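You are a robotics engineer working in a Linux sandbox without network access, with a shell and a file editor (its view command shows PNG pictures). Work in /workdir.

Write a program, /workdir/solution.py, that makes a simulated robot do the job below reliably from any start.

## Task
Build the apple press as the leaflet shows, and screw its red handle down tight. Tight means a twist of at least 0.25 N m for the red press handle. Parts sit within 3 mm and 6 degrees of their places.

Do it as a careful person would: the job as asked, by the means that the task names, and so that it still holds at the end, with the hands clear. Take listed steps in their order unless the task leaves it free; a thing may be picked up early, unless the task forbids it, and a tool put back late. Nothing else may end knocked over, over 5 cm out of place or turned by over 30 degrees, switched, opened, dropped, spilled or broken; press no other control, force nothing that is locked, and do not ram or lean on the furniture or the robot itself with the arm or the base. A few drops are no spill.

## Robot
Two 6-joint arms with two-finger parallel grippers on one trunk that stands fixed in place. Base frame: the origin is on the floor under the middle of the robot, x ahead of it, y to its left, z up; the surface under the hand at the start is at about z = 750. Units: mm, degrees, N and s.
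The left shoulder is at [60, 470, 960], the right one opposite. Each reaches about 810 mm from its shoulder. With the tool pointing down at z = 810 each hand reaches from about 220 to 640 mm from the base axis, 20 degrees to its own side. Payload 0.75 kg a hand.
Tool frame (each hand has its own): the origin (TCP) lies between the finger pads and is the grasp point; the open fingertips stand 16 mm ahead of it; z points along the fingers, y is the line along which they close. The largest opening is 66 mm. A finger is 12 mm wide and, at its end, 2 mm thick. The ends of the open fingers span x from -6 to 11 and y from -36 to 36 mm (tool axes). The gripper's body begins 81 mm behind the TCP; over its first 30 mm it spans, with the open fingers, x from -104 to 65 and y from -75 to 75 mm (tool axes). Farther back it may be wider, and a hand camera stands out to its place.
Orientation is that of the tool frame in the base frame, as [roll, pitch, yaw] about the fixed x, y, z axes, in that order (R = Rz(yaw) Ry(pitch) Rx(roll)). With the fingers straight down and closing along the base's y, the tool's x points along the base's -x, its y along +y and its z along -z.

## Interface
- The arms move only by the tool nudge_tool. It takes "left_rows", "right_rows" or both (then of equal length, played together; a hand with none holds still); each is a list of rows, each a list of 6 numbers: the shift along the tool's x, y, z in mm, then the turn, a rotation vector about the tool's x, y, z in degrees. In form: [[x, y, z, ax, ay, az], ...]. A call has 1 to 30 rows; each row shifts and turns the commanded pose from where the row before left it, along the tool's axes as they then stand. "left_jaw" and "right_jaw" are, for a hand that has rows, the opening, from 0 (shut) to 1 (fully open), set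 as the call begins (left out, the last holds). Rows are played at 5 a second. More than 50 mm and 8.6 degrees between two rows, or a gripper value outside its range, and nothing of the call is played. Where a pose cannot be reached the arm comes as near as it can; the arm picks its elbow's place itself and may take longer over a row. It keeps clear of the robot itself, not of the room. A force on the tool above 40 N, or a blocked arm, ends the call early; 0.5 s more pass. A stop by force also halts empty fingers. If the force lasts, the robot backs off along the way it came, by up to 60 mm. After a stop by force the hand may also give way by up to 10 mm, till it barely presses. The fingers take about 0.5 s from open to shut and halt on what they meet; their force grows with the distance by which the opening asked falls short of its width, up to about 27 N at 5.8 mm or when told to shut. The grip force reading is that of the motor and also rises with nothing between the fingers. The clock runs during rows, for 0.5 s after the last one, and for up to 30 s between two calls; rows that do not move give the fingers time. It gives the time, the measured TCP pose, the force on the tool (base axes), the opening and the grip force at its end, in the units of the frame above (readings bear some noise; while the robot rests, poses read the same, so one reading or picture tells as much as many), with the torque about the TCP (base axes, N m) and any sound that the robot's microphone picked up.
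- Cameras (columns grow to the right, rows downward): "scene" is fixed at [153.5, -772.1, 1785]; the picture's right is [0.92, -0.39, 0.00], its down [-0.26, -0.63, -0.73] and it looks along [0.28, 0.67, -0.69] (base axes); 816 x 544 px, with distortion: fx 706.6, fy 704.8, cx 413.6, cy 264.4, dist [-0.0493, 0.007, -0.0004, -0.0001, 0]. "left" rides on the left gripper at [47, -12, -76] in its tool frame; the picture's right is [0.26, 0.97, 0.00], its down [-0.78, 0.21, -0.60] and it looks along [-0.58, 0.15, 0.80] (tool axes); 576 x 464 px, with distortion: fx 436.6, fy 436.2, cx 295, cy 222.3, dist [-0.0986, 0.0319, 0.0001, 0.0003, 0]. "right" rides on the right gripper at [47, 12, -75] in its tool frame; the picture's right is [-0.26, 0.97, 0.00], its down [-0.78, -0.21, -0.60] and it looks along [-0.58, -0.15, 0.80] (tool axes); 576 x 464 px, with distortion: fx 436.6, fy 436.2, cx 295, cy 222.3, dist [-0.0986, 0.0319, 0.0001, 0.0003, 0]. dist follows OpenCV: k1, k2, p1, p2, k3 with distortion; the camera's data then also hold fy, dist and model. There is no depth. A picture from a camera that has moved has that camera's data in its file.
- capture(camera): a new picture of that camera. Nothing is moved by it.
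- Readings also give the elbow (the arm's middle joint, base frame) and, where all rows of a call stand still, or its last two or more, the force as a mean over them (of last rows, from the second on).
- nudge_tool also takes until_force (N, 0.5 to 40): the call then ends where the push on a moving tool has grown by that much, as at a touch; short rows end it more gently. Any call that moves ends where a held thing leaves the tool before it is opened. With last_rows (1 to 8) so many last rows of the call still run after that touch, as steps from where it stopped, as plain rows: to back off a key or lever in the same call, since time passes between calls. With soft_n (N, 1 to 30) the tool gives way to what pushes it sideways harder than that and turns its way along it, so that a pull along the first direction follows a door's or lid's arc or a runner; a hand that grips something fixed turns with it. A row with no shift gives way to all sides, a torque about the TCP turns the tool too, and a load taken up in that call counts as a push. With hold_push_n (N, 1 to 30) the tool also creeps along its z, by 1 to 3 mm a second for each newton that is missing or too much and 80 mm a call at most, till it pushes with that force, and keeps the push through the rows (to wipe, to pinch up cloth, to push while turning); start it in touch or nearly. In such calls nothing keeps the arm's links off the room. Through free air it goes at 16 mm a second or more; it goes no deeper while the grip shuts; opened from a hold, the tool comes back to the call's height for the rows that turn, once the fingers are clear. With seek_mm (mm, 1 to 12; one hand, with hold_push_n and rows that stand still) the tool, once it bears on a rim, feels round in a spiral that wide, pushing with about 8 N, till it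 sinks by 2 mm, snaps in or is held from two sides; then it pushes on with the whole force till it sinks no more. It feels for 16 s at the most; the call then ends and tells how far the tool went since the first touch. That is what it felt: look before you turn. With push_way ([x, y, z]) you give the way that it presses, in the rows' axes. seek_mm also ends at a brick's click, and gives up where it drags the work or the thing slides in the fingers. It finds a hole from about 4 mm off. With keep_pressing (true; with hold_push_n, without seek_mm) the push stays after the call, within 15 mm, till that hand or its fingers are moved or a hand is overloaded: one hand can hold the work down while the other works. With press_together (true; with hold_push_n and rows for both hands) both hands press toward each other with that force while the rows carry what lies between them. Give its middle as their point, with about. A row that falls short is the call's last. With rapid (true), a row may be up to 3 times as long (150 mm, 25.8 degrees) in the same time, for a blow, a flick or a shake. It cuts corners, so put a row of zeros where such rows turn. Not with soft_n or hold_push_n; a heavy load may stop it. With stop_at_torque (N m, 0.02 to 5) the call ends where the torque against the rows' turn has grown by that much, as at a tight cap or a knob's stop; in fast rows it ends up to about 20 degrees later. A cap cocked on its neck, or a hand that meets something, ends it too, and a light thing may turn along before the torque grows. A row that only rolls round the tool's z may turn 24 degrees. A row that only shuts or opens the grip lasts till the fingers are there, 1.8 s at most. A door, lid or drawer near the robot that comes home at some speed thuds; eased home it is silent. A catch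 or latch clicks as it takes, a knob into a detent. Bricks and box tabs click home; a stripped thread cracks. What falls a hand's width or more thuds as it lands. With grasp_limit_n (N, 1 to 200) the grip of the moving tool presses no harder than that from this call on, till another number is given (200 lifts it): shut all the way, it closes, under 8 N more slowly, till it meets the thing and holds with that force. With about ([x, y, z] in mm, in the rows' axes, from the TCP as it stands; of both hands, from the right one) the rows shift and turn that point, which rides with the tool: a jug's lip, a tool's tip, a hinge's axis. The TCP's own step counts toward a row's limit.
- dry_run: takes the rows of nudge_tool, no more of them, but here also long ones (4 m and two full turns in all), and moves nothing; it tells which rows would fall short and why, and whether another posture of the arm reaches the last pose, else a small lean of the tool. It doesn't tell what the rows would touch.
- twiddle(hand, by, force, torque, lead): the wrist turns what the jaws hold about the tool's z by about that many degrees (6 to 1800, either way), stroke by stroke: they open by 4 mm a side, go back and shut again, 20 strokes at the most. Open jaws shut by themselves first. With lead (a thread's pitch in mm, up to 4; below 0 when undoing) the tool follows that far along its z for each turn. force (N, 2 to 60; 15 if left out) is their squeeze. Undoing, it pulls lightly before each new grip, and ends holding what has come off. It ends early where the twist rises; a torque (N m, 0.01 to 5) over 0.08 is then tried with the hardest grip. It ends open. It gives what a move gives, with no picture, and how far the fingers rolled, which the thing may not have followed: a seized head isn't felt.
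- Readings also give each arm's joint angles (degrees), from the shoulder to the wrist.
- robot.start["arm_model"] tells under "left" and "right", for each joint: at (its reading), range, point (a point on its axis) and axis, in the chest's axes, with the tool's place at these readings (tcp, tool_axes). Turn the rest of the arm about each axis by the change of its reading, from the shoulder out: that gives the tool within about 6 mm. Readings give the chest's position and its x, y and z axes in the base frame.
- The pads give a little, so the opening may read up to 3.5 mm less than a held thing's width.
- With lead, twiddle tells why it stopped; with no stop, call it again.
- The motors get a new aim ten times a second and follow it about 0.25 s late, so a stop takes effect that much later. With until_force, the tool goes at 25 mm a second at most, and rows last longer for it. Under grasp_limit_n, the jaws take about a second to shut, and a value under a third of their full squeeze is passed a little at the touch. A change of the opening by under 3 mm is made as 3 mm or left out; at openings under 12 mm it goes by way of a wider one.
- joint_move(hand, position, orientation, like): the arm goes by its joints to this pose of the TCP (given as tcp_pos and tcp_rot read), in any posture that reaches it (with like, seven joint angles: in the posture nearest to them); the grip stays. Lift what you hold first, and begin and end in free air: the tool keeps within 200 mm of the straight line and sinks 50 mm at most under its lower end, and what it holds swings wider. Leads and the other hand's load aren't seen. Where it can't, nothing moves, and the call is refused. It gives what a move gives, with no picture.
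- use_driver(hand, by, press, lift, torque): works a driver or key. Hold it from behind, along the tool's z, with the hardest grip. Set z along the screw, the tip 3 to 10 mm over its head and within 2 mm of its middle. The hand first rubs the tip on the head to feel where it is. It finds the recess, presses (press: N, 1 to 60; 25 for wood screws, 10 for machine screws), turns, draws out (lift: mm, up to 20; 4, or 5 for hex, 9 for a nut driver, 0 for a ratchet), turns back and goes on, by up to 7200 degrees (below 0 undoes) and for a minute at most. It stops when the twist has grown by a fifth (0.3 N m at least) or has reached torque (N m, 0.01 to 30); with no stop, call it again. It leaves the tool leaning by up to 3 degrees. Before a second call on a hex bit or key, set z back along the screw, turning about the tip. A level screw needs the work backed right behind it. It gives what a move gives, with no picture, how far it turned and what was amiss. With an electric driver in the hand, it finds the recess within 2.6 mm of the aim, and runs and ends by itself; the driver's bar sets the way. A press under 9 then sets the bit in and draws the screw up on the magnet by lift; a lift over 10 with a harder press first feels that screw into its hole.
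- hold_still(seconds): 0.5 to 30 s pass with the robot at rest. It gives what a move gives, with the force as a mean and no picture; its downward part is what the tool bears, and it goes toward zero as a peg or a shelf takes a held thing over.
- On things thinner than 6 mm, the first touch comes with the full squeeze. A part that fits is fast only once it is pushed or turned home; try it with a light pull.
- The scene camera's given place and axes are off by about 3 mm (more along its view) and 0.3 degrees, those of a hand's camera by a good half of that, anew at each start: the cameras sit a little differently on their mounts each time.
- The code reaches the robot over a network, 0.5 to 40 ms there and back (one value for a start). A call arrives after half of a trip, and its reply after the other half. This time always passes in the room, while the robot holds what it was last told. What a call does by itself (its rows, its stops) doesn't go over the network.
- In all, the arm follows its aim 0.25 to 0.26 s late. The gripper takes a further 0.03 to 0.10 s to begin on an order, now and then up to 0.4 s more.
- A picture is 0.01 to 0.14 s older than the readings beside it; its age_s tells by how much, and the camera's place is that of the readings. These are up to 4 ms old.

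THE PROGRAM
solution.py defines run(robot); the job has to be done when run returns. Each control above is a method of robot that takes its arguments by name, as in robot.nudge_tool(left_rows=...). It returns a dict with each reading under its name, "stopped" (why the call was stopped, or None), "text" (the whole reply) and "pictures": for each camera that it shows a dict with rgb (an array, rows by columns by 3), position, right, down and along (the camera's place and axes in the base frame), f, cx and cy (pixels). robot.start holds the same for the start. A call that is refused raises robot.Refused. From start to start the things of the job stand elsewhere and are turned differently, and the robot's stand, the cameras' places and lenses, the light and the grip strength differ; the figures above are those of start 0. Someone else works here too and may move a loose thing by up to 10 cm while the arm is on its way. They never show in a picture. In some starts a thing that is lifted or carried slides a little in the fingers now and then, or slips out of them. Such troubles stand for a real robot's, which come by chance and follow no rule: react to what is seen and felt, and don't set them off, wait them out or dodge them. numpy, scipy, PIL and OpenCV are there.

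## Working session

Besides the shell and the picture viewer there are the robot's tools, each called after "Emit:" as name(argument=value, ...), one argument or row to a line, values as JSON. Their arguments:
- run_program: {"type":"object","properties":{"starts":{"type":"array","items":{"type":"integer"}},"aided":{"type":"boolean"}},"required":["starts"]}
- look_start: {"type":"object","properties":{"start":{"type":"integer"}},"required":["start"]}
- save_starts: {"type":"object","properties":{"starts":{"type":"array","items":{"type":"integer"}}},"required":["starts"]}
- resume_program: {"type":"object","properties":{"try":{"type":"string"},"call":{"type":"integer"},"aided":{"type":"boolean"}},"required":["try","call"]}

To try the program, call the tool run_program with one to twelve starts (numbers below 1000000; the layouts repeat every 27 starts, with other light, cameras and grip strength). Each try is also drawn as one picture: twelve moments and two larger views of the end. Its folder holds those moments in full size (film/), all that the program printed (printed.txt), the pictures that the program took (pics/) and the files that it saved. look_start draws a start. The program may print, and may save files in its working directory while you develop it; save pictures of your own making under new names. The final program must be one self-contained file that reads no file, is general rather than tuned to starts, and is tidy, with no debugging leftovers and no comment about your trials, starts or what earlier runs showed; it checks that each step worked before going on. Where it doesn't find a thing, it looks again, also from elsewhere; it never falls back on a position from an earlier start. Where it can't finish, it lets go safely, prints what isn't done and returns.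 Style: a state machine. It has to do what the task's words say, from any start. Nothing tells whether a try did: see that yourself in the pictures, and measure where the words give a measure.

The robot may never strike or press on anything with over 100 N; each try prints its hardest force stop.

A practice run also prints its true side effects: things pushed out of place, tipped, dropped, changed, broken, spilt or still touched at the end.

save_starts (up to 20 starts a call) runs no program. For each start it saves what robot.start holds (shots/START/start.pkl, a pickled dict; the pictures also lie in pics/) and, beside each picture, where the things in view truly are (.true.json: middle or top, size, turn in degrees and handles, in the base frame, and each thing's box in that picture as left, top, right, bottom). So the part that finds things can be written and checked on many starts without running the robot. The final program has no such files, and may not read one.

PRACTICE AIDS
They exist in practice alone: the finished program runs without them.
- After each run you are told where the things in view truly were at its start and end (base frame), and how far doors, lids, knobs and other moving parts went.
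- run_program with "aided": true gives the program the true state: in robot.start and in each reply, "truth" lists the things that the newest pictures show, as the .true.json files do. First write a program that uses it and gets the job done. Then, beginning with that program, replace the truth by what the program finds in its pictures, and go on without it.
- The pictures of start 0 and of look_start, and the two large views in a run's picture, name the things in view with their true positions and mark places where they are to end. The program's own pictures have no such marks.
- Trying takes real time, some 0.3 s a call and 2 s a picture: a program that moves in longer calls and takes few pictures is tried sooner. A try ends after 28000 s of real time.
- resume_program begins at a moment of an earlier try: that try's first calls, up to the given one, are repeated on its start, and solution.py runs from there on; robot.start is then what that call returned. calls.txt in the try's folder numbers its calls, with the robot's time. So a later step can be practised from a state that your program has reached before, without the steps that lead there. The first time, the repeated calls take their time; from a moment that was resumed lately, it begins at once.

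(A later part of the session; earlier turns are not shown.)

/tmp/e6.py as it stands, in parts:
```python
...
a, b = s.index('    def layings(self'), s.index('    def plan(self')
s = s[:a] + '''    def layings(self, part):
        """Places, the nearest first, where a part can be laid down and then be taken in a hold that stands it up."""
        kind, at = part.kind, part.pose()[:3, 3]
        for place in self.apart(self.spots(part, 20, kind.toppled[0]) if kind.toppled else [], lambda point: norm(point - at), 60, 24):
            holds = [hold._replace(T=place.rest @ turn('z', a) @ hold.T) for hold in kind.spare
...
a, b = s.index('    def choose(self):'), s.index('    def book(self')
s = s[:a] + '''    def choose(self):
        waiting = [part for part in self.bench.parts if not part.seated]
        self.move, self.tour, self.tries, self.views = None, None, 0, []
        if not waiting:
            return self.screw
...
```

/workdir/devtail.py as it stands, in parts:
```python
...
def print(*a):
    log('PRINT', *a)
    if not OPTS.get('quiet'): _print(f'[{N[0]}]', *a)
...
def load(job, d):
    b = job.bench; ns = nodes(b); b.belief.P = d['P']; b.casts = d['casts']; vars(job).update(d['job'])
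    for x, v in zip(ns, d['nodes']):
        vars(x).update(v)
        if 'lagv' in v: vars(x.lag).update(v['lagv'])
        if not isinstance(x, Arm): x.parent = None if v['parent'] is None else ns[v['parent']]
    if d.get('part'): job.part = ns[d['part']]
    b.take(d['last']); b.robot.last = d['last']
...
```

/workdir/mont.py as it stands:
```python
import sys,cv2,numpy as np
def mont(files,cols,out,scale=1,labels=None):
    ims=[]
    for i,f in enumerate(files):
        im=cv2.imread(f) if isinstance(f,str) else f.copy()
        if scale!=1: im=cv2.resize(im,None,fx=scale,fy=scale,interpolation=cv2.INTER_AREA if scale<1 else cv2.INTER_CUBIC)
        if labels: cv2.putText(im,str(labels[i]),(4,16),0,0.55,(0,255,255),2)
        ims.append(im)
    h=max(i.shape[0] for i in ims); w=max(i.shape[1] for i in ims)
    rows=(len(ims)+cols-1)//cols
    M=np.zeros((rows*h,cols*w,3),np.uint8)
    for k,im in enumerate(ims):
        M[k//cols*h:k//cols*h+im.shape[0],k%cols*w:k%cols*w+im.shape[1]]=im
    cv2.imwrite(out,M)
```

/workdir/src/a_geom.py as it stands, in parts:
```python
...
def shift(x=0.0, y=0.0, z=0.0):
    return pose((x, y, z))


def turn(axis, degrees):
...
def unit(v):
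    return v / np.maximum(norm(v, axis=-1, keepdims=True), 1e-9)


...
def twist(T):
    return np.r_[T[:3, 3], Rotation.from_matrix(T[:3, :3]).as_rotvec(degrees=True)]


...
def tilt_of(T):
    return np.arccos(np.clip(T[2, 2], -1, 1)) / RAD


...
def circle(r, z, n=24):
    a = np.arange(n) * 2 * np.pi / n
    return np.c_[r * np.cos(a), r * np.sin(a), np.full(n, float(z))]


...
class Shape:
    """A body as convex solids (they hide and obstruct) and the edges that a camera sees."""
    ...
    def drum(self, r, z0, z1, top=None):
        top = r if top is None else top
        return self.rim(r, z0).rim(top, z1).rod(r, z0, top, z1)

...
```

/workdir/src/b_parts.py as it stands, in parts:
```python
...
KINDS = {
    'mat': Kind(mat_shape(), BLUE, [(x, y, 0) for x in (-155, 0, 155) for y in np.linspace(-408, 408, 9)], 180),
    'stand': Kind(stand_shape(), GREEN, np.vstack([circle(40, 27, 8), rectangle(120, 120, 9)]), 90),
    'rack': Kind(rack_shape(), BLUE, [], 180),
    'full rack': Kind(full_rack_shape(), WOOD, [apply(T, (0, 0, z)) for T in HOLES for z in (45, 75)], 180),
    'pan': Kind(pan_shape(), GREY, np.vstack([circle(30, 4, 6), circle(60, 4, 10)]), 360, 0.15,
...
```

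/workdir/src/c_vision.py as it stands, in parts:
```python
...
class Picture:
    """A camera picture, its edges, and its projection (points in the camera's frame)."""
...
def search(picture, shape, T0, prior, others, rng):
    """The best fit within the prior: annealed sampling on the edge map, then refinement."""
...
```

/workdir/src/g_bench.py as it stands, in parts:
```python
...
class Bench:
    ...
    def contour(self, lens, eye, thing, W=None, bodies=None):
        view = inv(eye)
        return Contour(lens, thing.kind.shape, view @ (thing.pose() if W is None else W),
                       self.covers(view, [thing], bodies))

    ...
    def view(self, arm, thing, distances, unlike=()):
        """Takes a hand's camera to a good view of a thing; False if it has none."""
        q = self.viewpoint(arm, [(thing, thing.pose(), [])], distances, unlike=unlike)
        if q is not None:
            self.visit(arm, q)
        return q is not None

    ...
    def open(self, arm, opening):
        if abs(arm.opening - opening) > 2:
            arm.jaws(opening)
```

View /workdir/v/a.png

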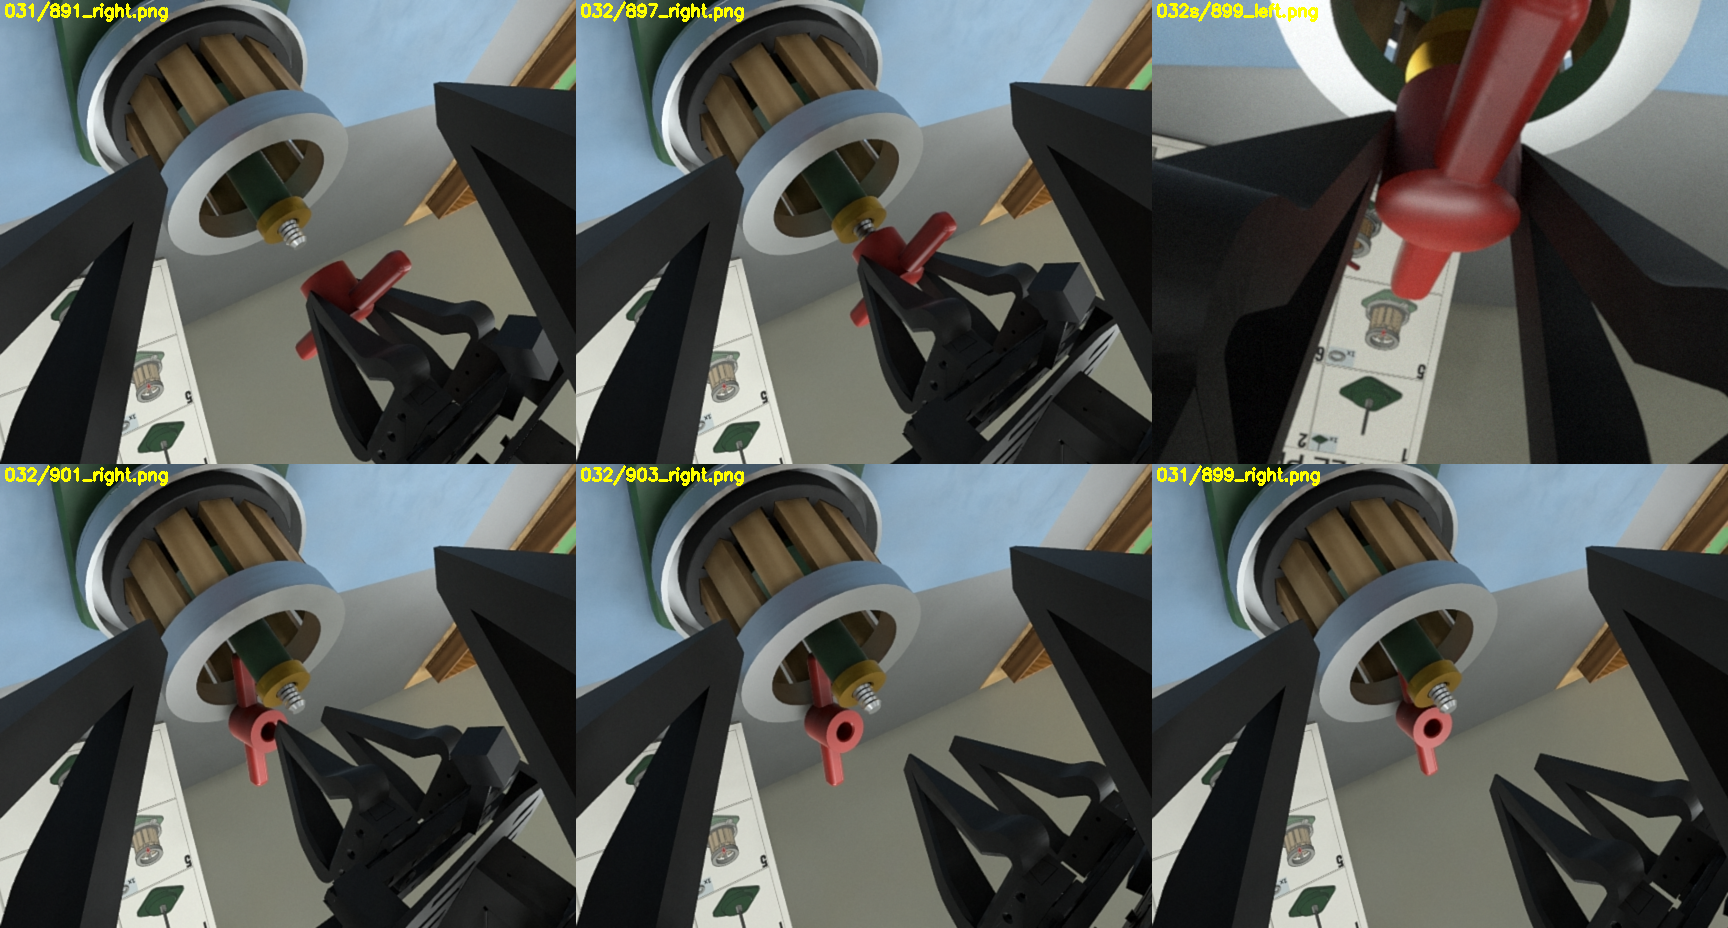

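```bash
cd /workdir && cat off.py; cat src/c_vision.py | sed -n 1,306p
```

```text
"""offline: job,b=cp(RUN,N) loads a checkpoint; the robot is a dummy"""
import glob,pickle,sys,io
for f in sorted(glob.glob('/workdir/src/*.py')): exec(compile(open(f).read(),f,'exec'))
OPTS={}; exec(compile(open('/workdir/devtail.py').read(),'devtail','exec'))
LOGF=sys.stdout; print=_print
import os; os.makedirs('/tmp/off',exist_ok=True); os.chdir('/tmp/off')
class Dummy:
    class Refused(Exception): pass
def cp(run,n):
    r=Dummy(); r.start=pickle.load(open(f'/workdir/runs/{run}/start.pkl','rb')); job=Job(r)
    load(job,pickle.load(open(f'/workdir/runs/{run}/cp_{n:04d}.pkl','rb'))); return job,job.bench
def pic(run,n,b=None):
    d='/workdir/runs/'+run; fs=sorted(glob.glob(d+'/pics/*.png'),key=lambda f:int(os.path.basename(f).split('_')[0])); caps=[int(l.split()[0]) for l in open(d+'/calls.txt') if 'capture' in l]
    f=dict(zip(caps[::-1],fs[::-1]))[n]; name=f[:-4].split('_')[-1]; data=dict(pickle.load(open(d+'/start.pkl','rb'))['pictures'][name],rgb=cv2.imread(f)[...,::-1])
    p=Picture(data); p.name=name
    if b: p.cast=b.casts[name]
    return p
def setq(arm,q): arm.read=np.array(q,float)-(arm.q-arm.read); arm.causes=arm.causes_at(arm.read); arm.correct(np.zeros(24))
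def atpic(b,run,n):
    """picture n, with its arm put where it was"""
    import json
    d='/workdir/runs/'+run; fs=sorted(glob.glob(d+'/pics/*.png'),key=lambda f:int(os.path.basename(f).split('_')[0])); caps=[int(l.split()[0]) for l in open(d+'/calls.txt') if 'capture' in l]
    f=dict(zip(caps[::-1],fs[::-1]))[n]; p=pic(run,n,b)
    if p.name=='scene': return p,b.scene
    st=pickle.load(open(d+'/start.pkl','rb')); s=p.name; arm=getattr(b,s); j=json.load(open(f[:-4]+'.json'))
    tool0=pose(st[s+'_tcp_pos'],Rotation.from_euler('xyz',st[s+'_tcp_rot'],True).as_matrix())
    told=pose(j['position'],Rotation.from_matrix(np.array([j['right'],j['down'],j['along']],float).T).as_matrix())
    T=told@inv(inv(tool0)@b.lenses[s].told)
    like=[np.array(l.split('[')[2].split(']')[0].split(),float) for l in open(d+'/log.txt') if f' swing {s[0]} ' in l and int(l[1:l.index(']')])<n][-1]
    arm.read=joints_like(s,T,like); arm.causes=arm.causes_at(arm.read); arm.correct(np.zeros(24)); arm.doubt(); arm.opening=66
    for m in [x for x in (b.pan,b.floor) if x.seated]+[b.rack,b.stand]: b.measure(p,arm.camera,m,0.62)
    return p,arm.camera


# ---------------------------------------------------------------- fitting shapes to pictures

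class Picture:
    """A camera picture, its edges, and its projection (points in the camera's frame)."""
    BINS = 12

    def __init__(self, data):
        self.rgb = np.ascontiguousarray(data['rgb'])
        self.height, self.width = self.rgb.shape[:2]
        self.focal = np.array([data['f'], data.get('fy', data['f'])])
        self.centre = np.array([data['cx'], data['cy']])
        self.dist = np.array(data.get('dist', np.zeros(5)), float)
        axes = np.array([data['right'], data['down'], data['along']], float).T
        self.told = pose(data['position'], Rotation.from_matrix(axes).as_matrix())
        self.smooth = cv2.GaussianBlur(self.rgb.astype(np.float32), (0, 0), 0.9)
        self.gx = cv2.Sobel(self.smooth, cv2.CV_32F, 1, 0, scale=1 / 8)
        self.gy = cv2.Sobel(self.smooth, cv2.CV_32F, 0, 1, scale=1 / 8)
        xx, yy, xy = (self.gx ** 2).mean(2), (self.gy ** 2).mean(2), (self.gx * self.gy).mean(2)
        strength = np.sqrt((xx + yy + np.hypot(xx - yy, 2 * xy)) / 2)
        angle = np.arctan2(2 * xy, xx - yy) / 2
        self.cast = np.zeros(2)
        self.faint = max(0.7, 2.3 * float(np.median(strength)))
        nx, ny = 64 * strength * np.cos(angle), 64 * strength * np.sin(angle)
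        edges = cv2.Canny(nx.astype(np.int16), ny.astype(np.int16), 64 * self.faint,
                          64 * 1.7 * self.faint, L2gradient=True) > 0
        self.gaps = np.empty((self.BINS, self.height, self.width), np.uint8)
        for b in range(self.BINS):
            alike = edges & (np.abs(wrap(angle / RAD - b * 180 / self.BINS, 180)) < 17)
            gap = cv2.distanceTransform((~alike).astype(np.uint8), cv2.DIST_L2, 5)
            self.gaps[b] = np.minimum(gap * 4, 255)

    def project(self, points):
        x, y = (points[..., :2] / np.maximum(points[..., 2:], 1.0)).T
        k1, k2, p1, p2, k3 = self.dist
        r2 = np.minimum(x * x + y * y, 1.5)
        gain = 1 + r2 * (k1 + r2 * (k2 + r2 * k3))
        u = x * gain + 2 * p1 * x * y + p2 * (r2 + 2 * x * x)
        v = y * gain + 2 * p2 * x * y + p1 * (r2 + 2 * y * y)
        return np.array([u, v]).T * self.focal + self.centre

    def inside(self, pixels, margin=3):
        return ((pixels >= margin) & (pixels < np.array([self.width, self.height]) - margin - 1)).all(-1)

    def hues(self):
        """log(red / green) and log(green / blue), less the camera's colour cast."""
        return -np.diff(np.log(self.smooth + 8), axis=2) - self.cast

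    def paint(self, colour, known=(), blank=0.0):
        """A map of where the picture has this colour; the known bodies are blanked."""
        a, b = np.moveaxis(self.hues(), 2, 0)
        mask = ((a > colour[0]) & (a < colour[1]) & (b > colour[2]) & (b < colour[3])).astype(np.float32)
        for shape, T, _ in known:
            for corners in shape.solids:
                self.fill(mask, apply(T, corners), blank)
        return cv2.GaussianBlur(mask, (0, 0), 1.0)

    def fill(self, image, points, value):
        """Fills the hull of the points that lie before the camera."""
        points = points[points[:, 2] > 15]
        if len(points) > 2:
            cv2.fillConvexPoly(image, cv2.convexHull(self.project(points).round().astype(np.int32)), value)
        return image

    def lined(self, T, points, tangents, reach):
        """For each pose T, the share of these edge points that lie within about reach mm of a like edge."""
        seen = apply(T, points)
        pixels = self.project(seen)
        along = self.project(apply(T, points + tangents)) - pixels
        bins = np.round(np.arctan2(-along[..., 0], along[..., 1]) / np.pi * self.BINS).astype(int) % self.BINS
        inside = self.inside(pixels) & (seen[..., 2] > 15)
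        u, v = np.moveaxis(np.where(inside[..., None], pixels + 0.5, 0).astype(int), 2, 0)
        gaps = self.gaps[bins, v, u] / 4 * seen[..., 2] / self.focal[0]
        weights = norm(along, axis=2) * np.abs(seen[..., 2]) / self.focal[0]
        return (np.exp(-0.5 * (gaps / reach) ** 2) * inside * weights).mean(axis=1)

    def share(self, paint, points):
        """For each row of points, the share of them that shows the paint."""
        pixels = self.project(points.reshape(-1, 3))
        seen = self.inside(pixels) & (points[..., 2].ravel() > 15)
        u, v = np.where(seen, pixels.T + 0.5, 0).astype(int)
        return (paint[v, u] * seen).reshape(points.shape[:-1]).mean(axis=-1)

    @staticmethod
    def sample(image, pixels):
        pixels = pixels.astype(np.float32)
        return cv2.remap(image, pixels[..., 0], pixels[..., 1], cv2.INTER_LINEAR,
                         borderMode=cv2.BORDER_REPLICATE)


class Contour:
    """The visible edges of a shape at the pose T in a picture, and how they move with the pose."""

    def __init__(self, picture, shape, T, others=()):
        eye = inv(T)[:3, 3]
        points, tangents = shape.outline(eye)
        seen = apply(T, points)
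        keep = (seen[:, 2] > 15) & picture.inside(picture.project(seen))
        for other, place, grow in [(shape, T, -0.25)] + list(others):
            if keep.any():
                back = inv(place)
                keep[keep] = ~other.hides(back[:3, 3], apply(back, seen[keep]), grow)
        self.picture, self.points, self.tangents = picture, points[keep], tangents[keep]
        self.place(T)
        long = self.length > 0.25 * picture.focal[0] / apply(T, self.points)[:, 2]
        self.points, self.tangents = self.points[long], self.tangents[long]
        self.place(T)

    def __len__(self):
        return len(self.points)

    def place(self, T):
        project, seen = self.picture.project, apply(T, self.points)
        self.pixels = project(seen)
        along = project(seen + self.tangents @ T[:3, :3].T) - self.pixels
        self.length = norm(along, axis=1)
        self.normals = unit(along)[:, ::-1] * [1, -1]
        self.motion = np.empty((len(seen), 2, 6))
        for k, axis in enumerate(np.eye(3)):
            for column, step in ((k, axis), (k + 3, np.cross(axis, self.points) * RAD)):
                self.motion[:, :, column] = 20 * (project(seen + 0.05 * step @ T[:3, :3].T) - self.pixels)
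        self.across = np.einsum('ni,nik->nk', self.normals, self.motion)

    def match(self, twists, scale):
        """For each twist of the pose, the share of the contour that lies on a like edge."""
        picture = self.picture
        some = slice(None, None, 1 + len(self) // 220)
        bins = np.round(np.arctan2(self.normals[some, 1], self.normals[some, 0]) / np.pi * picture.BINS)
        at = self.pixels[some, :, None] + self.motion[some] @ twists.T + 0.5
        u = np.clip(at[:, 0], 0, picture.width - 1).astype(int)
        v = np.clip(at[:, 1], 0, picture.height - 1).astype(int)
        gaps = picture.gaps[bins.astype(int)[:, None] % picture.BINS, v, u]
        return np.exp(-0.5 * (np.arange(256) / 4 / scale) ** 2)[gaps].mean(axis=0)

    def offsets(self, scale):
        """The way to the likeliest edge along each normal (pixels), and its weight."""
        steps = np.arange(-np.ceil(2.5 * scale) - 1, np.ceil(2.5 * scale) + 1.1, 0.5)
        along = self.normals[:, None, ::-1] * [1, -1]
        at = self.pixels[:, None] + steps[:, None] * self.normals[:, None]
        slope = 0
        for aside in (-1.5, 0, 1.5):
            gx, gy = (Picture.sample(g, at + aside * along) for g in (self.picture.gx, self.picture.gy))
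            slope = slope + (gx * self.normals[:, None, :1] + gy * self.normals[:, None, 1:]) / 3
        power = np.sqrt((slope ** 2).mean(axis=2))
        left, mid, right = power[:, :-2], power[:, 1:-1], power[:, 2:]
        peak = (mid >= left) & (mid > right)
        where = steps[1:-1] + 0.25 * (right - left) / np.maximum(2 * mid - left - right, 1e-6) * peak
        clear = mid ** 3 / (mid ** 3 + (1.1 * self.picture.faint) ** 3)
        weight = peak * clear * np.exp(-0.5 * (where / scale) ** 2)
        best = (weight * mid ** 0.3).argmax(axis=1)
        rows = np.arange(len(self))
        return where[rows, best], weight[rows, best]


class Fit:
    """A shape's pose in a picture, refined from a guess under a normal prior about T0."""
    NOISE = 0.5

    def __init__(self, picture, shape, T0, prior, others, guess, scales=(2.5, 1.8, 1.2, 1.0, 1.0)):
        self.T, self.score, self.merit, self.count = guess, 0.0, -1.0, 0
        self.contour = contour = Contour(picture, shape, guess, others)
        if len(contour) < 8:
            return
        stiffness = inv(prior)
        for scale in scales:
            offset, weight = contour.offsets(scale)
            weighted = contour.across.T * weight / self.NOISE ** 2 / max(1.0, weight.sum() / 40)
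            self.information, pull = weighted @ contour.across, weighted @ offset
            off = twist(inv(T0) @ self.T)
            step = np.linalg.solve(self.information + stiffness, pull - stiffness @ off)
            self.T = self.T @ small(step)
            contour.place(self.T)
        self.off = twist(inv(T0) @ self.T)
        self.surprise = self.off @ stiffness @ self.off
        self.weight = contour.offsets(1.0)[1]
        self.score, self.count = self.weight.mean(), len(contour)
        self.merit = self.score - 0.004 * self.surprise

    def variety(self):
        """The least share of the matched edges that runs across any one direction; near 0 if they form one line."""
        normals = self.contour.normals
        return np.linalg.eigvalsh(normals.T * self.weight @ normals / (self.weight.sum() + 1e-9))[0]


def search(picture, shape, T0, prior, others, rng):
    """The best fit within the prior: annealed sampling on the edge map, then refinement."""
    contour = Contour(picture, shape, T0, others)
    if len(contour) < 8:
        return Fit(picture, shape, T0, prior, others, T0)
    root, stiffness = np.linalg.cholesky(prior), inv(prior)
    metric = contour.across.T @ contour.across / len(contour)
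    extents = np.sqrt(np.maximum(np.linalg.eigvalsh(root.T @ metric @ root), 0))
    scale = 1.5
    while np.prod(np.maximum(1, 2.2 * extents / scale)) > 2500:
        scale *= 1.25
    twists = 1.2 * rng.standard_normal((5000, 6)) @ root.T
    twists[0] = 0
    while True:
        merit = contour.match(twists, scale) - 0.004 * ((twists @ stiffness) * twists).sum(axis=1)
        best = twists[distinct(twists @ np.linalg.cholesky(metric + 1e-6 * np.eye(6)), merit, 12, 0.8 * scale, 400)]
        if scale < 1.2:
            break
        jitter = np.linalg.cholesky(inv(stiffness + metric / (0.45 * scale) ** 2))
        twists = np.repeat(best, 130, axis=0)
        twists += rng.standard_normal(twists.shape) @ jitter.T * (np.arange(len(twists)) % 130 > 0)[:, None]
        scale /= 1.4
    fits = [Fit(picture, shape, T0, prior, others, T0 @ small(d)) for d in best[:4]]
    first = max(fits, key=lambda fit: fit.merit)
    return Fit(picture, shape, T0, prior, others, first.T, (1.5, 1.0, 1.0))


def scan(picture, view, kind, rests, area, paint, others, rng):
    """Looks for a part all over an area of the room (view: room to camera), lying as in rests.

    Gives (merit, pose in the room) of the best places, best first.
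    """
    step = float(np.clip(kind.shape.radius / 12, 3, 8))
    grid = np.stack(np.meshgrid(np.arange(*area[:2], step), np.arange(*area[2:], step), [0.0]), -1).reshape(-1, 3)
    shares = np.array([picture.share(paint, apply(view, grid[:, None] + apply(rest, kind.core))) for rest in rests])
    around = np.stack(np.meshgrid(*[np.arange(-24, 24.1, 2.0)] * 2, [0.0]), -1).reshape(-1, 3)
    seeds = []
    while len(seeds) < 240 and shares.max() > 0.3:
        r, g = np.unravel_index(shares.argmax(), shares.shape)
        shares[r, np.abs(grid - grid[g]).max(axis=1) < 36] = 0
        W = pose(grid[g]) @ rests[r]
        contour = Contour(picture, kind.shape, view @ W, others)
        if len(contour) >= 12:
            scale = max(1.5, 2 * picture.focal[0] / (view @ W)[2, 3])
            merits = (contour.match(np.c_[around @ W[:3, :3], 0 * around], scale)
                      + 0.5 * picture.share(paint, apply(view, around[:, None] + apply(W, kind.core))))
            seeds.append((merits.max(), pose(around[merits.argmax()]) @ W))
    found = []
    for _, W in sorted(seeds, key=lambda seed: -seed[0])[:6]:
        level = adjoint(pose(R=W[:3, :3].T))
        prior = level @ np.diag(np.square([4, 4, 1.5, 1, 1, 6])) @ level.T
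        fit = search(picture, kind.shape, view @ W, prior, others, rng)
        found.append((fit.score + 0.5 * picture.share(paint, apply(fit.T, kind.core)), inv(view) @ fit.T))
    return sorted(found, key=lambda place: -place[0])


class Ground:
    """The heights of some bodies' tops over an area, a cell to the square millimetre."""

    def __init__(self, bodies, area, level):
        self.origin, self.size = area[::2], (area[1::2] - area[::2]).astype(int)
        heights = np.full(self.size[::-1], level, np.float32)
        solids = [apply(T, corners) for shape, T in bodies for corners in shape.solids]
        for corners in sorted(solids, key=lambda corners: corners[:, 2].max()):
            outline = cv2.convexHull((corners[:, :2] - self.origin).round().astype(np.int32))
            cv2.fillConvexPoly(heights, outline, corners[:, 2].max())
        self.heights = cv2.erode(heights, np.ones((3, 3), np.uint8)).T

    def under(self, points):
        cells = np.clip(points[..., :2] - self.origin, 0, self.size - 1).astype(int)
        return self.heights[cells[..., 0], cells[..., 1]]

    def drop(self, kind, W):
        """Lets the poses W down till the part touches; gives how far (mm) its middle then overhangs its support."""
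        skin = apply(W, kind.skin)
        gaps = skin[..., 2] - self.under(skin)
        least = gaps.min(axis=1)
        W[:, 2, 3] -= least
        levers = (skin - skin.mean(axis=1, keepdims=True)) @ circle(1, 0, 8).T
        return np.maximum(0, -(levers - 6 * (gaps - least[:, None])[..., None]).max(axis=1).min(axis=1))

    def level(self, kind, W):
        """The pose near W in which the part stands or lies plainly on something level; None if there is none."""
        ups = np.array([(rest @ turn('z', a))[2, :3] for rest in [np.eye(4)] + kind.toppled
                        for a in range(0, 360, kind.sides)])
        up = W[:3, :3] @ ups[(ups @ W[2, :3]).argmax()]
        middle = apply(W, kind.shape.middle)
        righting = small(np.r_[0, 0, 0, unit(np.cross(up, UP)) * np.arccos(min(up[2], 1)) / RAD])
        V = (pose(middle) @ righting @ pose(-middle) @ W)[None]
        return V[0] if up[2] > 0.9 and self.drop(kind, V)[0] < 1 else None


def rummage(picture, view, kind, ground, paint, rng):
    """Poses in the room, likeliest first, in which a part lies anyhow on the ground and covers the paint."""
    spots = rng.uniform([*ground.origin, 0], [*ground.origin + ground.size, kind.shape.radius / 2], (200000, 3))
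    spots[:, 2] += ground.under(spots)
    spots, n = spots[picture.share(paint, apply(view, spots)[:, None]) > 0.8], 9000
    if not len(spots):
        return []
    W = (turn('z', rng.uniform(0, 360, n)) @ turn('x', rng.normal(0, 25, n) * rng.integers(2, size=n))
         @ turn('z', rng.uniform(0, 360, n)) @ rng.choice([np.eye(4)] + kind.toppled, n))
    W[:, :3, 3] = rng.choice(spots, n) - np.einsum('nij,nj->ni', W[:, :3, :3], rng.choice(kind.core, n))
    middle, extents = kind.skin.mean(axis=0), kind.skin.std(axis=0)
    rims = np.flatnonzero(~kind.shape.hides(900 * UP, kind.shape.points, -0.25))
    rims = rng.choice(rims[norm(kind.shape.points[rims, :2], axis=1) > 40], 48) if kind.colour == GREY else ()
    for reach in (7, 5, 3, 2, 1.2, 0):
        overhang = ground.drop(kind, W)
        middles, axes = apply(W, middle[None])[:, 0], W[:, :3, :3]
        size = norm(np.einsum('ni,nij->nj', unit(middles - inv(view)[:3, 3]), axes) * extents.min() / extents, axis=1)
        merits = (2 * picture.share(paint, apply(view @ W, kind.core)) - 1) * size ** 0.5 - 0.003 * overhang
        if len(rims):
            lined = picture.lined(view @ W, kind.shape.points[rims], kind.shape.tangents[rims], 1.2 + 0.7 * reach)
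            merits = 0.35 * merits + lined
        best = distinct(np.c_[middles, (axes * extents @ axes.swapaxes(1, 2)).reshape(-1, 9)], merits, 24, 9 + reach)
        if not reach:
            return [W[k] for k in best if merits[k] > 0]
        best = np.repeat(best, 120)
        steps = rng.normal(0, reach, (len(best), 6)) * (np.arange(len(best)) % 120 > 0)[:, None]
        W = W[best]
        W[:, :3, :3] = W[:, :3, :3] @ Rotation.from_rotvec(steps[:, 3:] / kind.gyration).as_matrix()
        W[:, :3, 3] = middles[best] + steps[:, :3] - W[:, :3, :3] @ middle
```

```bash
cd /workdir && cat > t46.py <<'EOF'
import glob,json,pickle
for f in sorted(glob.glob('/workdir/src/*.py')): exec(compile(open(f).read(),f,'exec'))
np.set_printoptions(suppress=True,precision=1)
from mont import mont
rng=np.random.default_rng(0)
ims=[]
for f in ['runs/031_start124/pics/891_right','runs/032_start124/pics/897_right']:
    j=json.load(open(f+'.json')); j['rgb']=cv2.imread(f+'.png')[...,::-1]
    if 'dist' not in j: print(j.keys())
    p=Picture(j); view=inv(p.told)
    # the seated things as one shape
    S=shift(534,80.3,762)
    hoop=search(p,KINDS['hoop'].shape,view@S@shift(z=107.5),np.diag(np.square([12,12,12,4,4,0.1])),[],rng)
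    bodies=[(KINDS['hoop'].shape,hoop.T,0.6)]
    ws=search(p,KINDS['washer'].shape,hoop.T@shift(z=146-107.5),np.diag(np.square([2,2,1,.5,.5,0.1])),[],rng)
    st=search(p,KINDS['stand'].shape,ws.T@shift(z=-146),np.diag(np.square([1,1,1,.3,.3,1])),bodies+[(KINDS['washer'].shape,ws.T,.6),(KINDS['piston'].shape,ws.T@shift(z=-82),.6),(Shape().drum(82,30,110),ws.T@shift(z=-146),.6)]+([(KINDS['handle'].shape,ws.T@shift(z=20),.6)] if '897' in f else []),rng)
    print(f,'hoop',hoop.score.round(2),hoop.count,'washer',ws.score.round(2),ws.count,twist(inv(hoop.T)@ws.T),'spindle',st.count,round(st.score,2),twist(inv(ws.T)@st.T@shift(z=146)))
    best=[]
    for yaw in range(0,180,15):
        T0=ws.T@shift(z=(20 if '897' in f else 46))@turn('z',yaw)
        ft=search(p,KINDS['handle'].shape,T0,np.diag(np.square([4,4,4,4,4,8])),[],rng); best.append(ft)
    best.sort(key=lambda x:-x.score)
    for ft in best[:3]:
        D=inv(ws.T)@ft.T; print('  handle',round(ft.score,2),ft.count,D[:3,3]-[0,0,20],'tilt',round(tilt_of(D),1),'axis',(D[:3,2]*100), 'cam dir',unit(inv(ws.T)[:3,3])*100)
    im=cv2.resize(cv2.imread(f+'.png'),None,fx=5,fy=5,interpolation=cv2.INTER_CUBIC)
    for ft,c in ((hoop,(0,255,0)),(ws,(255,0,0)),(best[0],(0,255,255)),(st,(255,0,255))):
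        for u in ft.contour.pixels: cv2.circle(im,tuple(((u+.5)*5).astype(int)),2,c,-1)
    ims.append(im[850:1900,1150:2150])
mont(ims,2,'v/a.png',0.85)
EOF
python3 t46.py
```

```text
runs/031_start124/pics/891_right hoop 0.84 248 washer 0.81 110 [ 1.7  1.5 36.1  0.   0.1 -0. ] spindle 88 0.81 [-0.2 -1.1 -0.1  0.1 -0.2 -2. ]
  handle 0.75 101 [-1.3 -0.1 27.2] tilt 0.7 axis [  0.1  -1.3 100. ] cam dir [-79.8 -43.1  42.2]
  handle 0.75 102 [-1.1  0.  27.1] tilt 0.7 axis [  0.1  -1.3 100. ] cam dir [-79.8 -43.1  42.2]
  handle 0.74 101 [-0.9  0.1 27.1] tilt 0.7 axis [ -0.   -1.3 100. ] cam dir [-79.8 -43.1  42.2]
runs/032_start124/pics/897_right hoop 0.84 248 washer 0.78 110 [ 1.9  1.6 35.9 -0.4  0.3  0. ] spindle 63 0.84 [-0.2 -0.6  0.4  0.2 -0.2 -1.9]
  handle 0.74 104 [-2.7 -1.4  3.8] tilt 0.6 axis [ -0.4  -0.9 100. ] cam dir [-80.  -43.2  41.7]
  handle 0.74 104 [-2.8 -1.4  3.8] tilt 0.5 axis [ -0.4  -0.9 100. ] cam dir [-80.  -43.2  41.7]
  handle 0.74 105 [-2.6 -1.3  3.7] tilt 0.6 axis [ -0.5  -1.  100. ] cam dir [-80.  -43.2  41.7]
```

View /workdir/v/a.png

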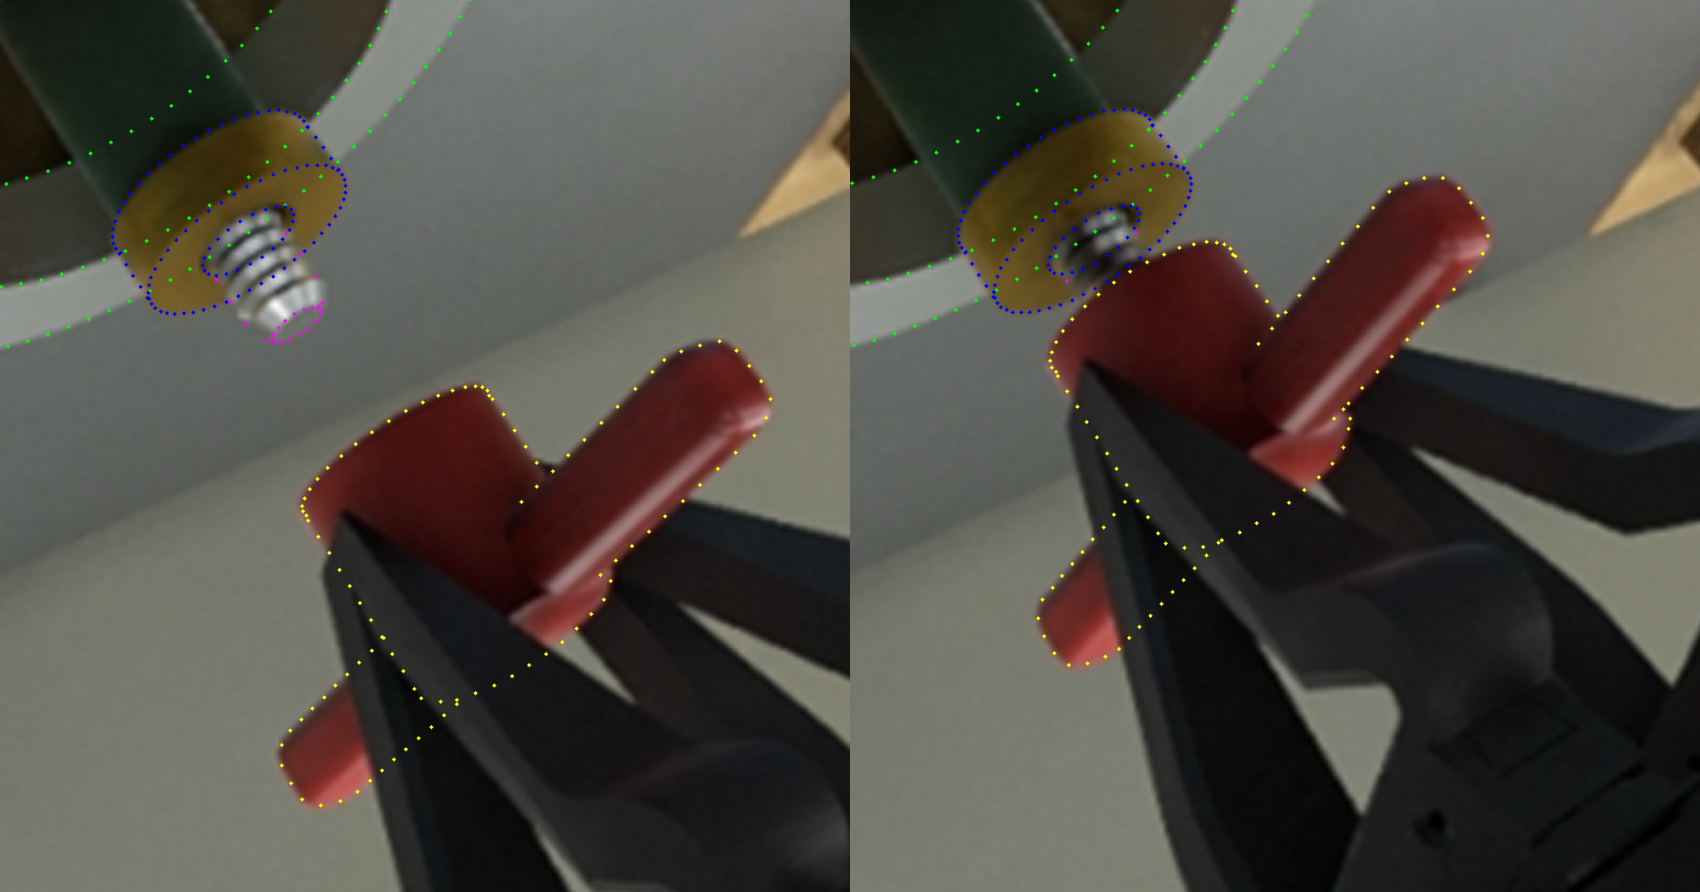

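```bash
cd /workdir && for d in runs/030_*; do echo "== $d"; awk '/== align seated 17/{p=1} /== screw/{p=0} p' $d/log.txt | grep -v 'see . \(stand\|pan\|floor\|rack\)' | grep -v '== ' | cut -c1-135 | tail -12; done | grep -v jaws | head -150
```

```text
== runs/030_start103
[864]   glide l miss [-0.9 -1.3 -1. ] [-0.4  0.2  0.1]  F [ 7 -6 -1] w28.4
[865]   glide l miss [-1.2  0.4 -0.1] [0.  0.3 0. ]  F [ 2 -2 -1] w28.4
[866]   glide l miss [ 0.6 -0.5  3.5] [-0.1 -0.2 -0.4]  F [ 0 -1 -3] w28.4
[867]   glide l miss [1.4 0.3 0.4] [-0.  -0.5  0.1]  F [ 7 -6  0] w28.4
[868]   glide l miss [0.3 0.2 1.2] [ 0.  -0.2 -0.3]  F [ 1  1 -4] w28.4
[869]   glide l miss [-0.1  0.6 -0.4] [-0.2  0.1  0.1] push3 F [-2  2  6] w28.4
[869]   height -0.4
[870]   glide l miss [-0.3  0.2  0.8] [0.1 0.1 0. ]  F [-4  4 -3] w28.4
[872]   glide l miss [-0.2  0.3  3.6] [-0.1 -0.2  0. ]  F [ 3 -1 -3] w33.3
[874]   see r handle n127 s0.95 u1 d310 OK off [-0.3  0.6 -0.4 -0.  -0.4 -0.3] sd [0.8 0.9 3.  1.2 1.2 2. ]
[874]   placed [-0.3  0.5 -0.2 -0.  -0.4 -0.3]
== runs/030_start104
[762]   see r handle n54 s0.92 u1 d297 OK off [0.7 0.7 0.3 0.2 0.  0.4] sd [1.9 0.9 1.7 1.7 2.8 1.1]
[764]   see l handle n76 s0.83 u3 d110 OK off [-0.5 -0.6  0.4 -0.7 -0.2 -0.1] sd [0.7 0.5 0.8 0.7 0.4 0.4]
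[765]   glide l miss [-0.1 -0.8  2.1] [-0.2 -0.  -0.2]  F [-6  4 -3] w28.6
[766]   glide l miss [-0.7 -0.4  0.3] [0. 0. 0.]  F [1 0 0] w28.6
[767]   glide l miss [0.1 0.4 0.3] [-0.1 -0.1  0.1] push3 F [0 0 9] w28.6
[767]   height 0.3
[768]   glide l miss [-0.2 -0.2  0.1] [ 0. -0. -0.]  F [ 3 -2  1] w28.6
[770]   glide l miss [-0.1 -0.8 -0.3] [-0.1 -0.2  0.1]  F [ 1  0 -3] w34.6
[772]   see r handle n93 s0.92 u1 d309 OK off [ 0.   0.2 -0.1  0.2  0.5  1.4] sd [0.9 0.9 3.  1.2 1.2 2. ]
[772]   placed [-0.   0.2 -0.1  0.2  0.5  1.4]
== runs/030_start105
[744]   glide l miss [ 0.3  0.8 -4.1] [ 0.5  0.2 -0.1]  F [ 1 -1  0] w28.5
[745]   glide l miss [-1.3  0.7  0.2] [0.1 0.1 0. ]  F [ 6 -6  0] w28.5
[746]   glide l miss [ 1.2 -1.9 -1. ] [-0.3 -0.1 -0.2]  F [-6  4 -3] w28.5
[747]   glide l miss [-1.3  0.8 -2.6] [ 0.4  0.4 -0.2]  F [ 7 -5 -1] w28.5
[748]   glide l miss [ 1.5 -0.7  3.2] [-0.1 -0.5 -0.2]  F [ 1 -1 -3] w28.5
[749]   glide l miss [ 0.5 -0.1  1.7] [ 0.1 -0.1 -0.2] push3 F [ 4 -4  0] w28.5
[749]   height 1.7
[750]   glide l miss [-0.1 -0.   0. ] [ 0.  0. -0.]  F [-2  1 -2] w28.5
[752]   glide l miss [ 0.6 -0.3 -1.6] [0.1 0.3 0.1]  F [-5  5 -3] w34.5
[754]   see r handle n108 s0.93 u1 d250 OK off [ 0.7  0.7 -0.4 -0.1  0.  -0.3] sd [0.9 0.9 3.  1.2 1.2 2. ]
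[754]   placed [ 0.5  0.5 -0.3 -0.2  0.  -0.3]
== runs/030_start106
[770]   see r handle n62 s0.85 u10 d305 OK off [-4.9 -0.1  1.1  0.5  0.9  0.2] sd [1.9 0.9 1.7 1.7 2.8 1.1]
[770]   shifted handle [-4.1  0.   1.2  0.5  0.9  0.2]
[772]   found l handle n80 s0.90 [482.  128.6 956.3] yaw -149.7 tilt 2.3
[773]   glide l miss [1.  1.2 0.8] [ 0.1 -0.1  0.3]  F [-6  5 -4] w28.4
[774]   glide l miss [0.2 0.7 0.7] [-0.1 -0.   0.1]  F [ 8 -7  0] w28.4
[775]   glide l miss [ 0.3 -0.1  1.5] [-0.3  0.  -0.2] push3 F [ 1 -1 -2] w28.4
[775]   height 1.5
[776]   glide l miss [ 0.1 -0.   1.6] [-0.  -0.  -0.3]  F [-4  3 -3] w28.4
[778]   glide l miss [0.5 0.5 0.1] [-0.1 -0.1  0. ]  F [-6  5 -3] w34.4
[780]   see r handle n91 s0.84 u3 d313 OK off [-1.6 -0.1 -0.6 -0.3  0.3 -0.1] sd [1.  0.8 3.  1.2 1.2 2. ]
[780]   placed [-1.  -0.1 -0.4 -0.3  0.2 -0.1]
== runs/030_start107
[942]   see r handle n97 s0.84 u2 d243 OK off [ 0.7 -0.8  0.4  0.2  0.3 -0.8] sd [1.9 1.  1.7 1.7 2.8 1.1]
[943]   glide l miss [-0.2  0.9 -0.5] [-0.2  0.  -0.2]  F [ 8 -5  0] w28.4
[944]   glide l miss [ 0.6  0.7 -0.2] [0.1 0.1 0.5] push3 F [ 0 -1  6] w28.4
[944]   height -0.2
[945]   glide l miss [-0.1 -0.   0.3] [0.1 0.1 0. ]  F [-6  5 -2] w28.4
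[947]   glide l miss [ 0.3 -0.2  4. ] [-0.3 -0.5  0. ]  F [ 0  0 -2] w33.3
[949]   see r handle n110 s0.93 u3 d250 OK off [-0.4 -1.6 -0.3 -0.1  0.2  0.5] sd [0.8 0.9 3.  1.2 1.2 2. ]
[949]   placed [-0.3 -1.1 -0.2 -0.1  0.2  0.5]
== runs/030_start108
[796]   see r handle n73 s0.83 u2 d243 OK off [ 0.2  0.4  1.5 -0.3 -0.1 -0.1] sd [1.9 1.  1.7 1.7 2.8 1.1]
[797]   glide l miss [-0.9  0.1 -1.5] [0.  0.  0.2]  F [ 3 -1  0] w28.6
[798]   glide l miss [ 0.5  0.3 -0. ] [0.1 0.  0.4] push3 F [1 0 4] w28.6
[798]   height -0.0
[799]   glide l miss [ 0.1 -0.   0. ] [0. 0. 0.]  F [ 0  0 -6] w28.6
[801]   glide l miss [0.  0.8 6.9] [-0.3 -0.8  0. ]  F [ 0  0 -2] w34.5
[803]   see r handle n107 s0.89 u1 d250 OK off [ 0.3  0.8 -0.   0.7  0.   0.3] sd [0.9 0.9 3.  1.2 1.2 2. ]
[803]   placed [0.2 0.6 0.1 0.7 0.1 0.3]
== runs/030_start109
[702]   see r handle n63 s0.88 u2 d234 OK off [ 0.6  1.   0.5  0.3 -0.2 -0.4] sd [1.8 0.9 1.7 1.7 2.8 1.1]
[704]   see l handle n79 s0.88 u3 d106 OK off [-0.5 -0.4  0.4  0.4  0.3  0.4] sd [0.6 0.5 0.7 0.6 0.4 0.4]
[705]   glide l miss [ 0.1  0.4 -1.6] [0.3 0.2 0.1]  F [1 0 1] w28.3
[706]   glide l miss [ 0.5  0.5 -0.1] [ 0.1 -0.1  0. ] push3 F [ 0  0 10] w28.3
[706]   height -0.1
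[707]   glide l miss [-0.4  0.1  0.3] [ 0.   0.1 -0. ]  F [-2  0 -6] w28.3
[709]   glide l miss [0.  0.3 2.6] [-0.2 -0.5 -0.3]  F [ 1  0 -3] w34.4
[711]   see r handle n111 s0.92 u2 d248 OK off [ 0.6  1.  -0.5 -0.4  0.4  0.2] sd [0.9 0.9 3.  1.2 1.2 2. ]
[711]   placed [ 0.4  0.7 -0.3 -0.4  0.4  0.2]
== runs/030_start110
[749]   see r handle n79 s0.89 u2 d298 OK off [-1.3 -0.7 -0.7 -0.   0.3 -0.1] sd [1.9 1.  1.7 1.7 2.8 1.1]
[750]   glide l miss [-1.1 -2.1 -1.4] [-0.2  0.  -0.4]  F [-4  2 -3] w28.4
[751]   glide l miss [-0.3 -2.1  1.2] [-0.1 -0.1 -0.4]  F [-6  4 -2] w28.4
[752]   glide l miss [-0.7 -1.8  2.7] [ 0.   0.1 -0.2]  F [ 1 -1  1] w28.4
[753]   glide l miss [-0.2 -0.8 -1.7] [ 0.1  0.2 -0.1]  F [ 1 -1  0] w28.4
[754]   glide l miss [ 0.2  0.6 -0.6] [0.  0.  0.1] push3 F [ 3 -2 10] w28.4
[754]   height -0.6
[755]   glide l miss [-0.1 -0.1  0.1] [ 0. -0. -0.]  F [-1  0  0] w28.4
[757]   glide l miss [0.2 0.9 0.9] [ 0.  -0.   0.2]  F [ 1  0 -2] w34.4
[759]   see r handle n112 s0.96 u1 d310 OK off [-0.3 -0.6 -0.5  0.5 -0.1  1.2] sd [0.9 0.9 3.  1.2 1.2 2. ]
[759]   placed [-0.2 -0.4 -0.3  0.4 -0.1  1.2]
== runs/030_start111
[814]   glide l miss [ 0.5  1.3 -0.1] [ 0.   0.1 -0.1]  F [ 6 -6  0] w28.5
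[815]   glide l miss [ 0.5 -0.5  3.6] [-0.1 -0.4 -0.1]  F [ 1  0 -4] w28.5
[816]   glide l miss [-1.2 -0.2 -2.8] [0.  0.2 0.2]  F [-2  3 -2] w28.5
[817]   glide l miss [-1.4  0.  -2.9] [0.3 0.7 0.3]  F [-2  1 -2] w28.5
[818]   glide l miss [ 0.9  0.9 -0.4] [ 0.3 -0.3 -0.2]  F [ 5 -5 -1] w28.5
[819]   glide l miss [ 0.1  1.2 -0.3] [-0.2  0.3  0.5] push3 F [ 5 -4  0] w28.3
[819]   height -0.4
[820]   glide l miss [-0.1 -0.   0. ] [-0. -0. -0.]  F [ 3 -3  0] w28.3
[822]   glide l miss [-0.  -0.3 -0.1] [0.  0.2 0.3]  F [ 2  0 -2] w34.2
[824]   see r handle n108 s0.92 u7 d251 OK off [ 0.4  1.5 -0.5 -0.   0.   4.2] sd [0.9 0.9 3.  1.2 1.2 2. ]
[824]   placed [ 0.2  1.2 -0.3 -0.1  0.   4.1]
== runs/030_start112
[670]   see r handle n56 s0.88 u3 d300 OK off [ 1.1  1.2  0.7  0.4 -0.8 -0. ] sd [1.8 0.9 1.7 1.7 2.8 1.1]
[672]   see l handle n79 s0.79 u4 d110 OK off [-0.3 -0.7  0.6 -0.7  0.5  0.1] sd [0.6 0.5 0.8 0.8 0.5 0.4]
[673]   glide l miss [-0.3  1.6 -1. ] [ 0.1  0.1 -0.1]  F [-2  1  0] w28.3
[674]   glide l miss [ 1.3 -0.7 -1. ] [ 0.  -0.  -0.1]  F [ 2 -1  0] w28.3
[675]   glide l miss [-0.3  0.3  1.5] [-0.  -0.2  0.3]  F [ 3 -2 -3] w28.3
[676]   glide l miss [ 0.5  0.8 -0.3] [ 0.1 -0.1  0.1] push3 F [ 3 -2 10] w28.3
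[676]   height -0.3
[677]   glide l miss [-0.1  0.   0.1] [-0.1 -0.   0. ]  F [ 4 -3  3] w28.3
[679]   glide l miss [-1.2  0.3  0.6] [-0.2 -0.1  0. ]  F [-4  4 -1] w34.2
[681]   see r handle n108 s0.94 u1 d321 OK off [ 0.4  0.6 -0.5 -0.6  0.1  0.3] sd [0.9 0.9 3.  1.2 1.2 2. ]
[681]   placed [ 0.2  0.4 -0.4 -0.6  0.1  0.3]
== runs/030_start113
[772]   see r handle n69 s0.85 u2 d240 OK off [ 0.3 -0.7  0.4  0.2 -0.2 -0.3] sd [1.9 1.  1.7 1.7 2.8 1.1]
[773]   glide l miss [-0.1 -0.1 -0.9] [-0.1  0.  -0.1]  F [ 0 -1  0] w28.6
[774]   glide l miss [ 1.   1.1 -0.1] [-0.2  0.   0.3] push3 F [ 1 -1  7] w28.6
[774]   height -0.1
[775]   glide l miss [-0.   0.1  0.8] [-0.   0.2 -0.1]  F [-5  3 -3] w28.6
[777]   glide l miss [1.  1.6 2.5] [-0.1 -0.2  0.3]  F [ 0  0 -2] w34.3
[779]   see r handle n105 s0.84 u5 d253 OK off [-0.8 -1.7 -0.4 -0.6  0.   0.9] sd [0.9 0.9 3.  1.2 1.2 2. ]
[779]   placed [-0.5 -1.4 -0.2 -0.6 -0.   0.9]
== runs/030_start114
[781]   see r handle n72 s0.80 u2 d245 OK off [-0.8 -0.4  0.8  0.6 -0.2 -0.1] sd [1.9 1.  1.7 1.7 2.8 1.1]
[782]   glide l miss [-1.9 -2.8 -1.8] [ 0.3  0.4 -0.2]  F [-5  4 -3] w28.5
[783]   glide l miss [-0.1 -0.9 -1.5] [0.2 0.3 0. ]  F [ 6 -4  0] w28.5
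[784]   glide l miss [-0.  -1.2 -0.2] [ 0.1  0.1 -0. ]  F [ 7 -6  0] w28.5
[785]   glide l miss [ 0.  -0.4 -0.9] [ 0.1  0.1 -0. ]  F [ 8 -6  0] w28.5
[786]   glide l miss [0.2 0.4 0.4] [-0.5 -0.2  0.2] push3 F [ 8 -6  2] w28.5
[786]   height 0.4
[787]   glide l miss [-0. -0. -0.] [-0.1  0.1  0. ]  F [ 1 -1 -3] w28.5
[789]   glide l miss [-0.1  1.5  0.4] [ 0.   0.  -0.1]  F [-1  0 -2] w33.5
[791]   see r handle n104 s0.93 u1 d251 OK off [-0.9 -0.4 -0.3 -0.4 -0.3 -0.4] sd [0.9 0.9 3.  1.2 1.2 2. ]
[791]   placed [-0.7 -0.2 -0.2 -0.3 -0.3 -0.4]
```

```bash
cd /workdir && cat runs/031_start121/printed.txt; ls runs/031_start121/pics | grep png | awk -F_ '$1>735 && $1<1030' | sort -n | tr '\n' ' '; cat > t47.py <<'EOF'
import glob,json,pickle,os
for f in sorted(glob.glob('/workdir/src/*.py')): exec(compile(open(f).read(),f,'exec'))
np.set_printoptions(suppress=True,precision=1)
from mont import mont
rng=np.random.default_rng(0)
ims=[]
fs=sorted([f for f in glob.glob('runs/031_start121/pics/*_left.png') if 740<int(os.path.basename(f).split('_')[0])<1000],key=lambda f:int(os.path.basename(f).split('_')[0]))
for f in fs[:8]+fs[-4:]:
    im=cv2.imread(f); ims.append(im[100:400,130:480])
mont(ims,4,'v/a.png',1.25,[f[-12:] for f in fs[:8]+fs[-4:]])
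EOF
python3 t47.py
```

```text
approach: the piston is not where it was
lower: the piston is held up 7 mm over its place
lower: the piston is held up 8 mm over its place
lower: the piston is held up 8 mm over its place
lower: the piston is held up 8 mm over its place
lower: the piston is held up 8 mm over its place
lower: the piston is held up 8 mm over its place
lower: the piston is held up 8 mm over its place
lower: the piston is held up 8 mm over its place
lower: the piston is held up 7 mm over its place
lower: the piston is held up 7 mm over its place
lower: the piston is held up 7 mm over its place
lower: the piston has left the fingers
The press is built and its handle is tight.
736_right.png 740_right.png 743_right.png 753_left.png 764_left.png 768_left.png 777_left.png 788_left.png 792_left.png 799_left.png 810_left.png 814_left.png 822_left.png 834_left.png 838_left.png 844_left.png 852_left.png 856_left.png 863_left.png 874_left.png 878_left.png 883_left.png 895_left.png 899_left.png 904_left.png 915_left.png 919_left.png 924_left.png 935_left.png 939_left.png 945_left.png 957_left.png 961_left.png 969_left.png 980_left.png 984_left.png 991_left.png 999_left.png 1006_left.png 1010_left.png 1021_right.png 
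```

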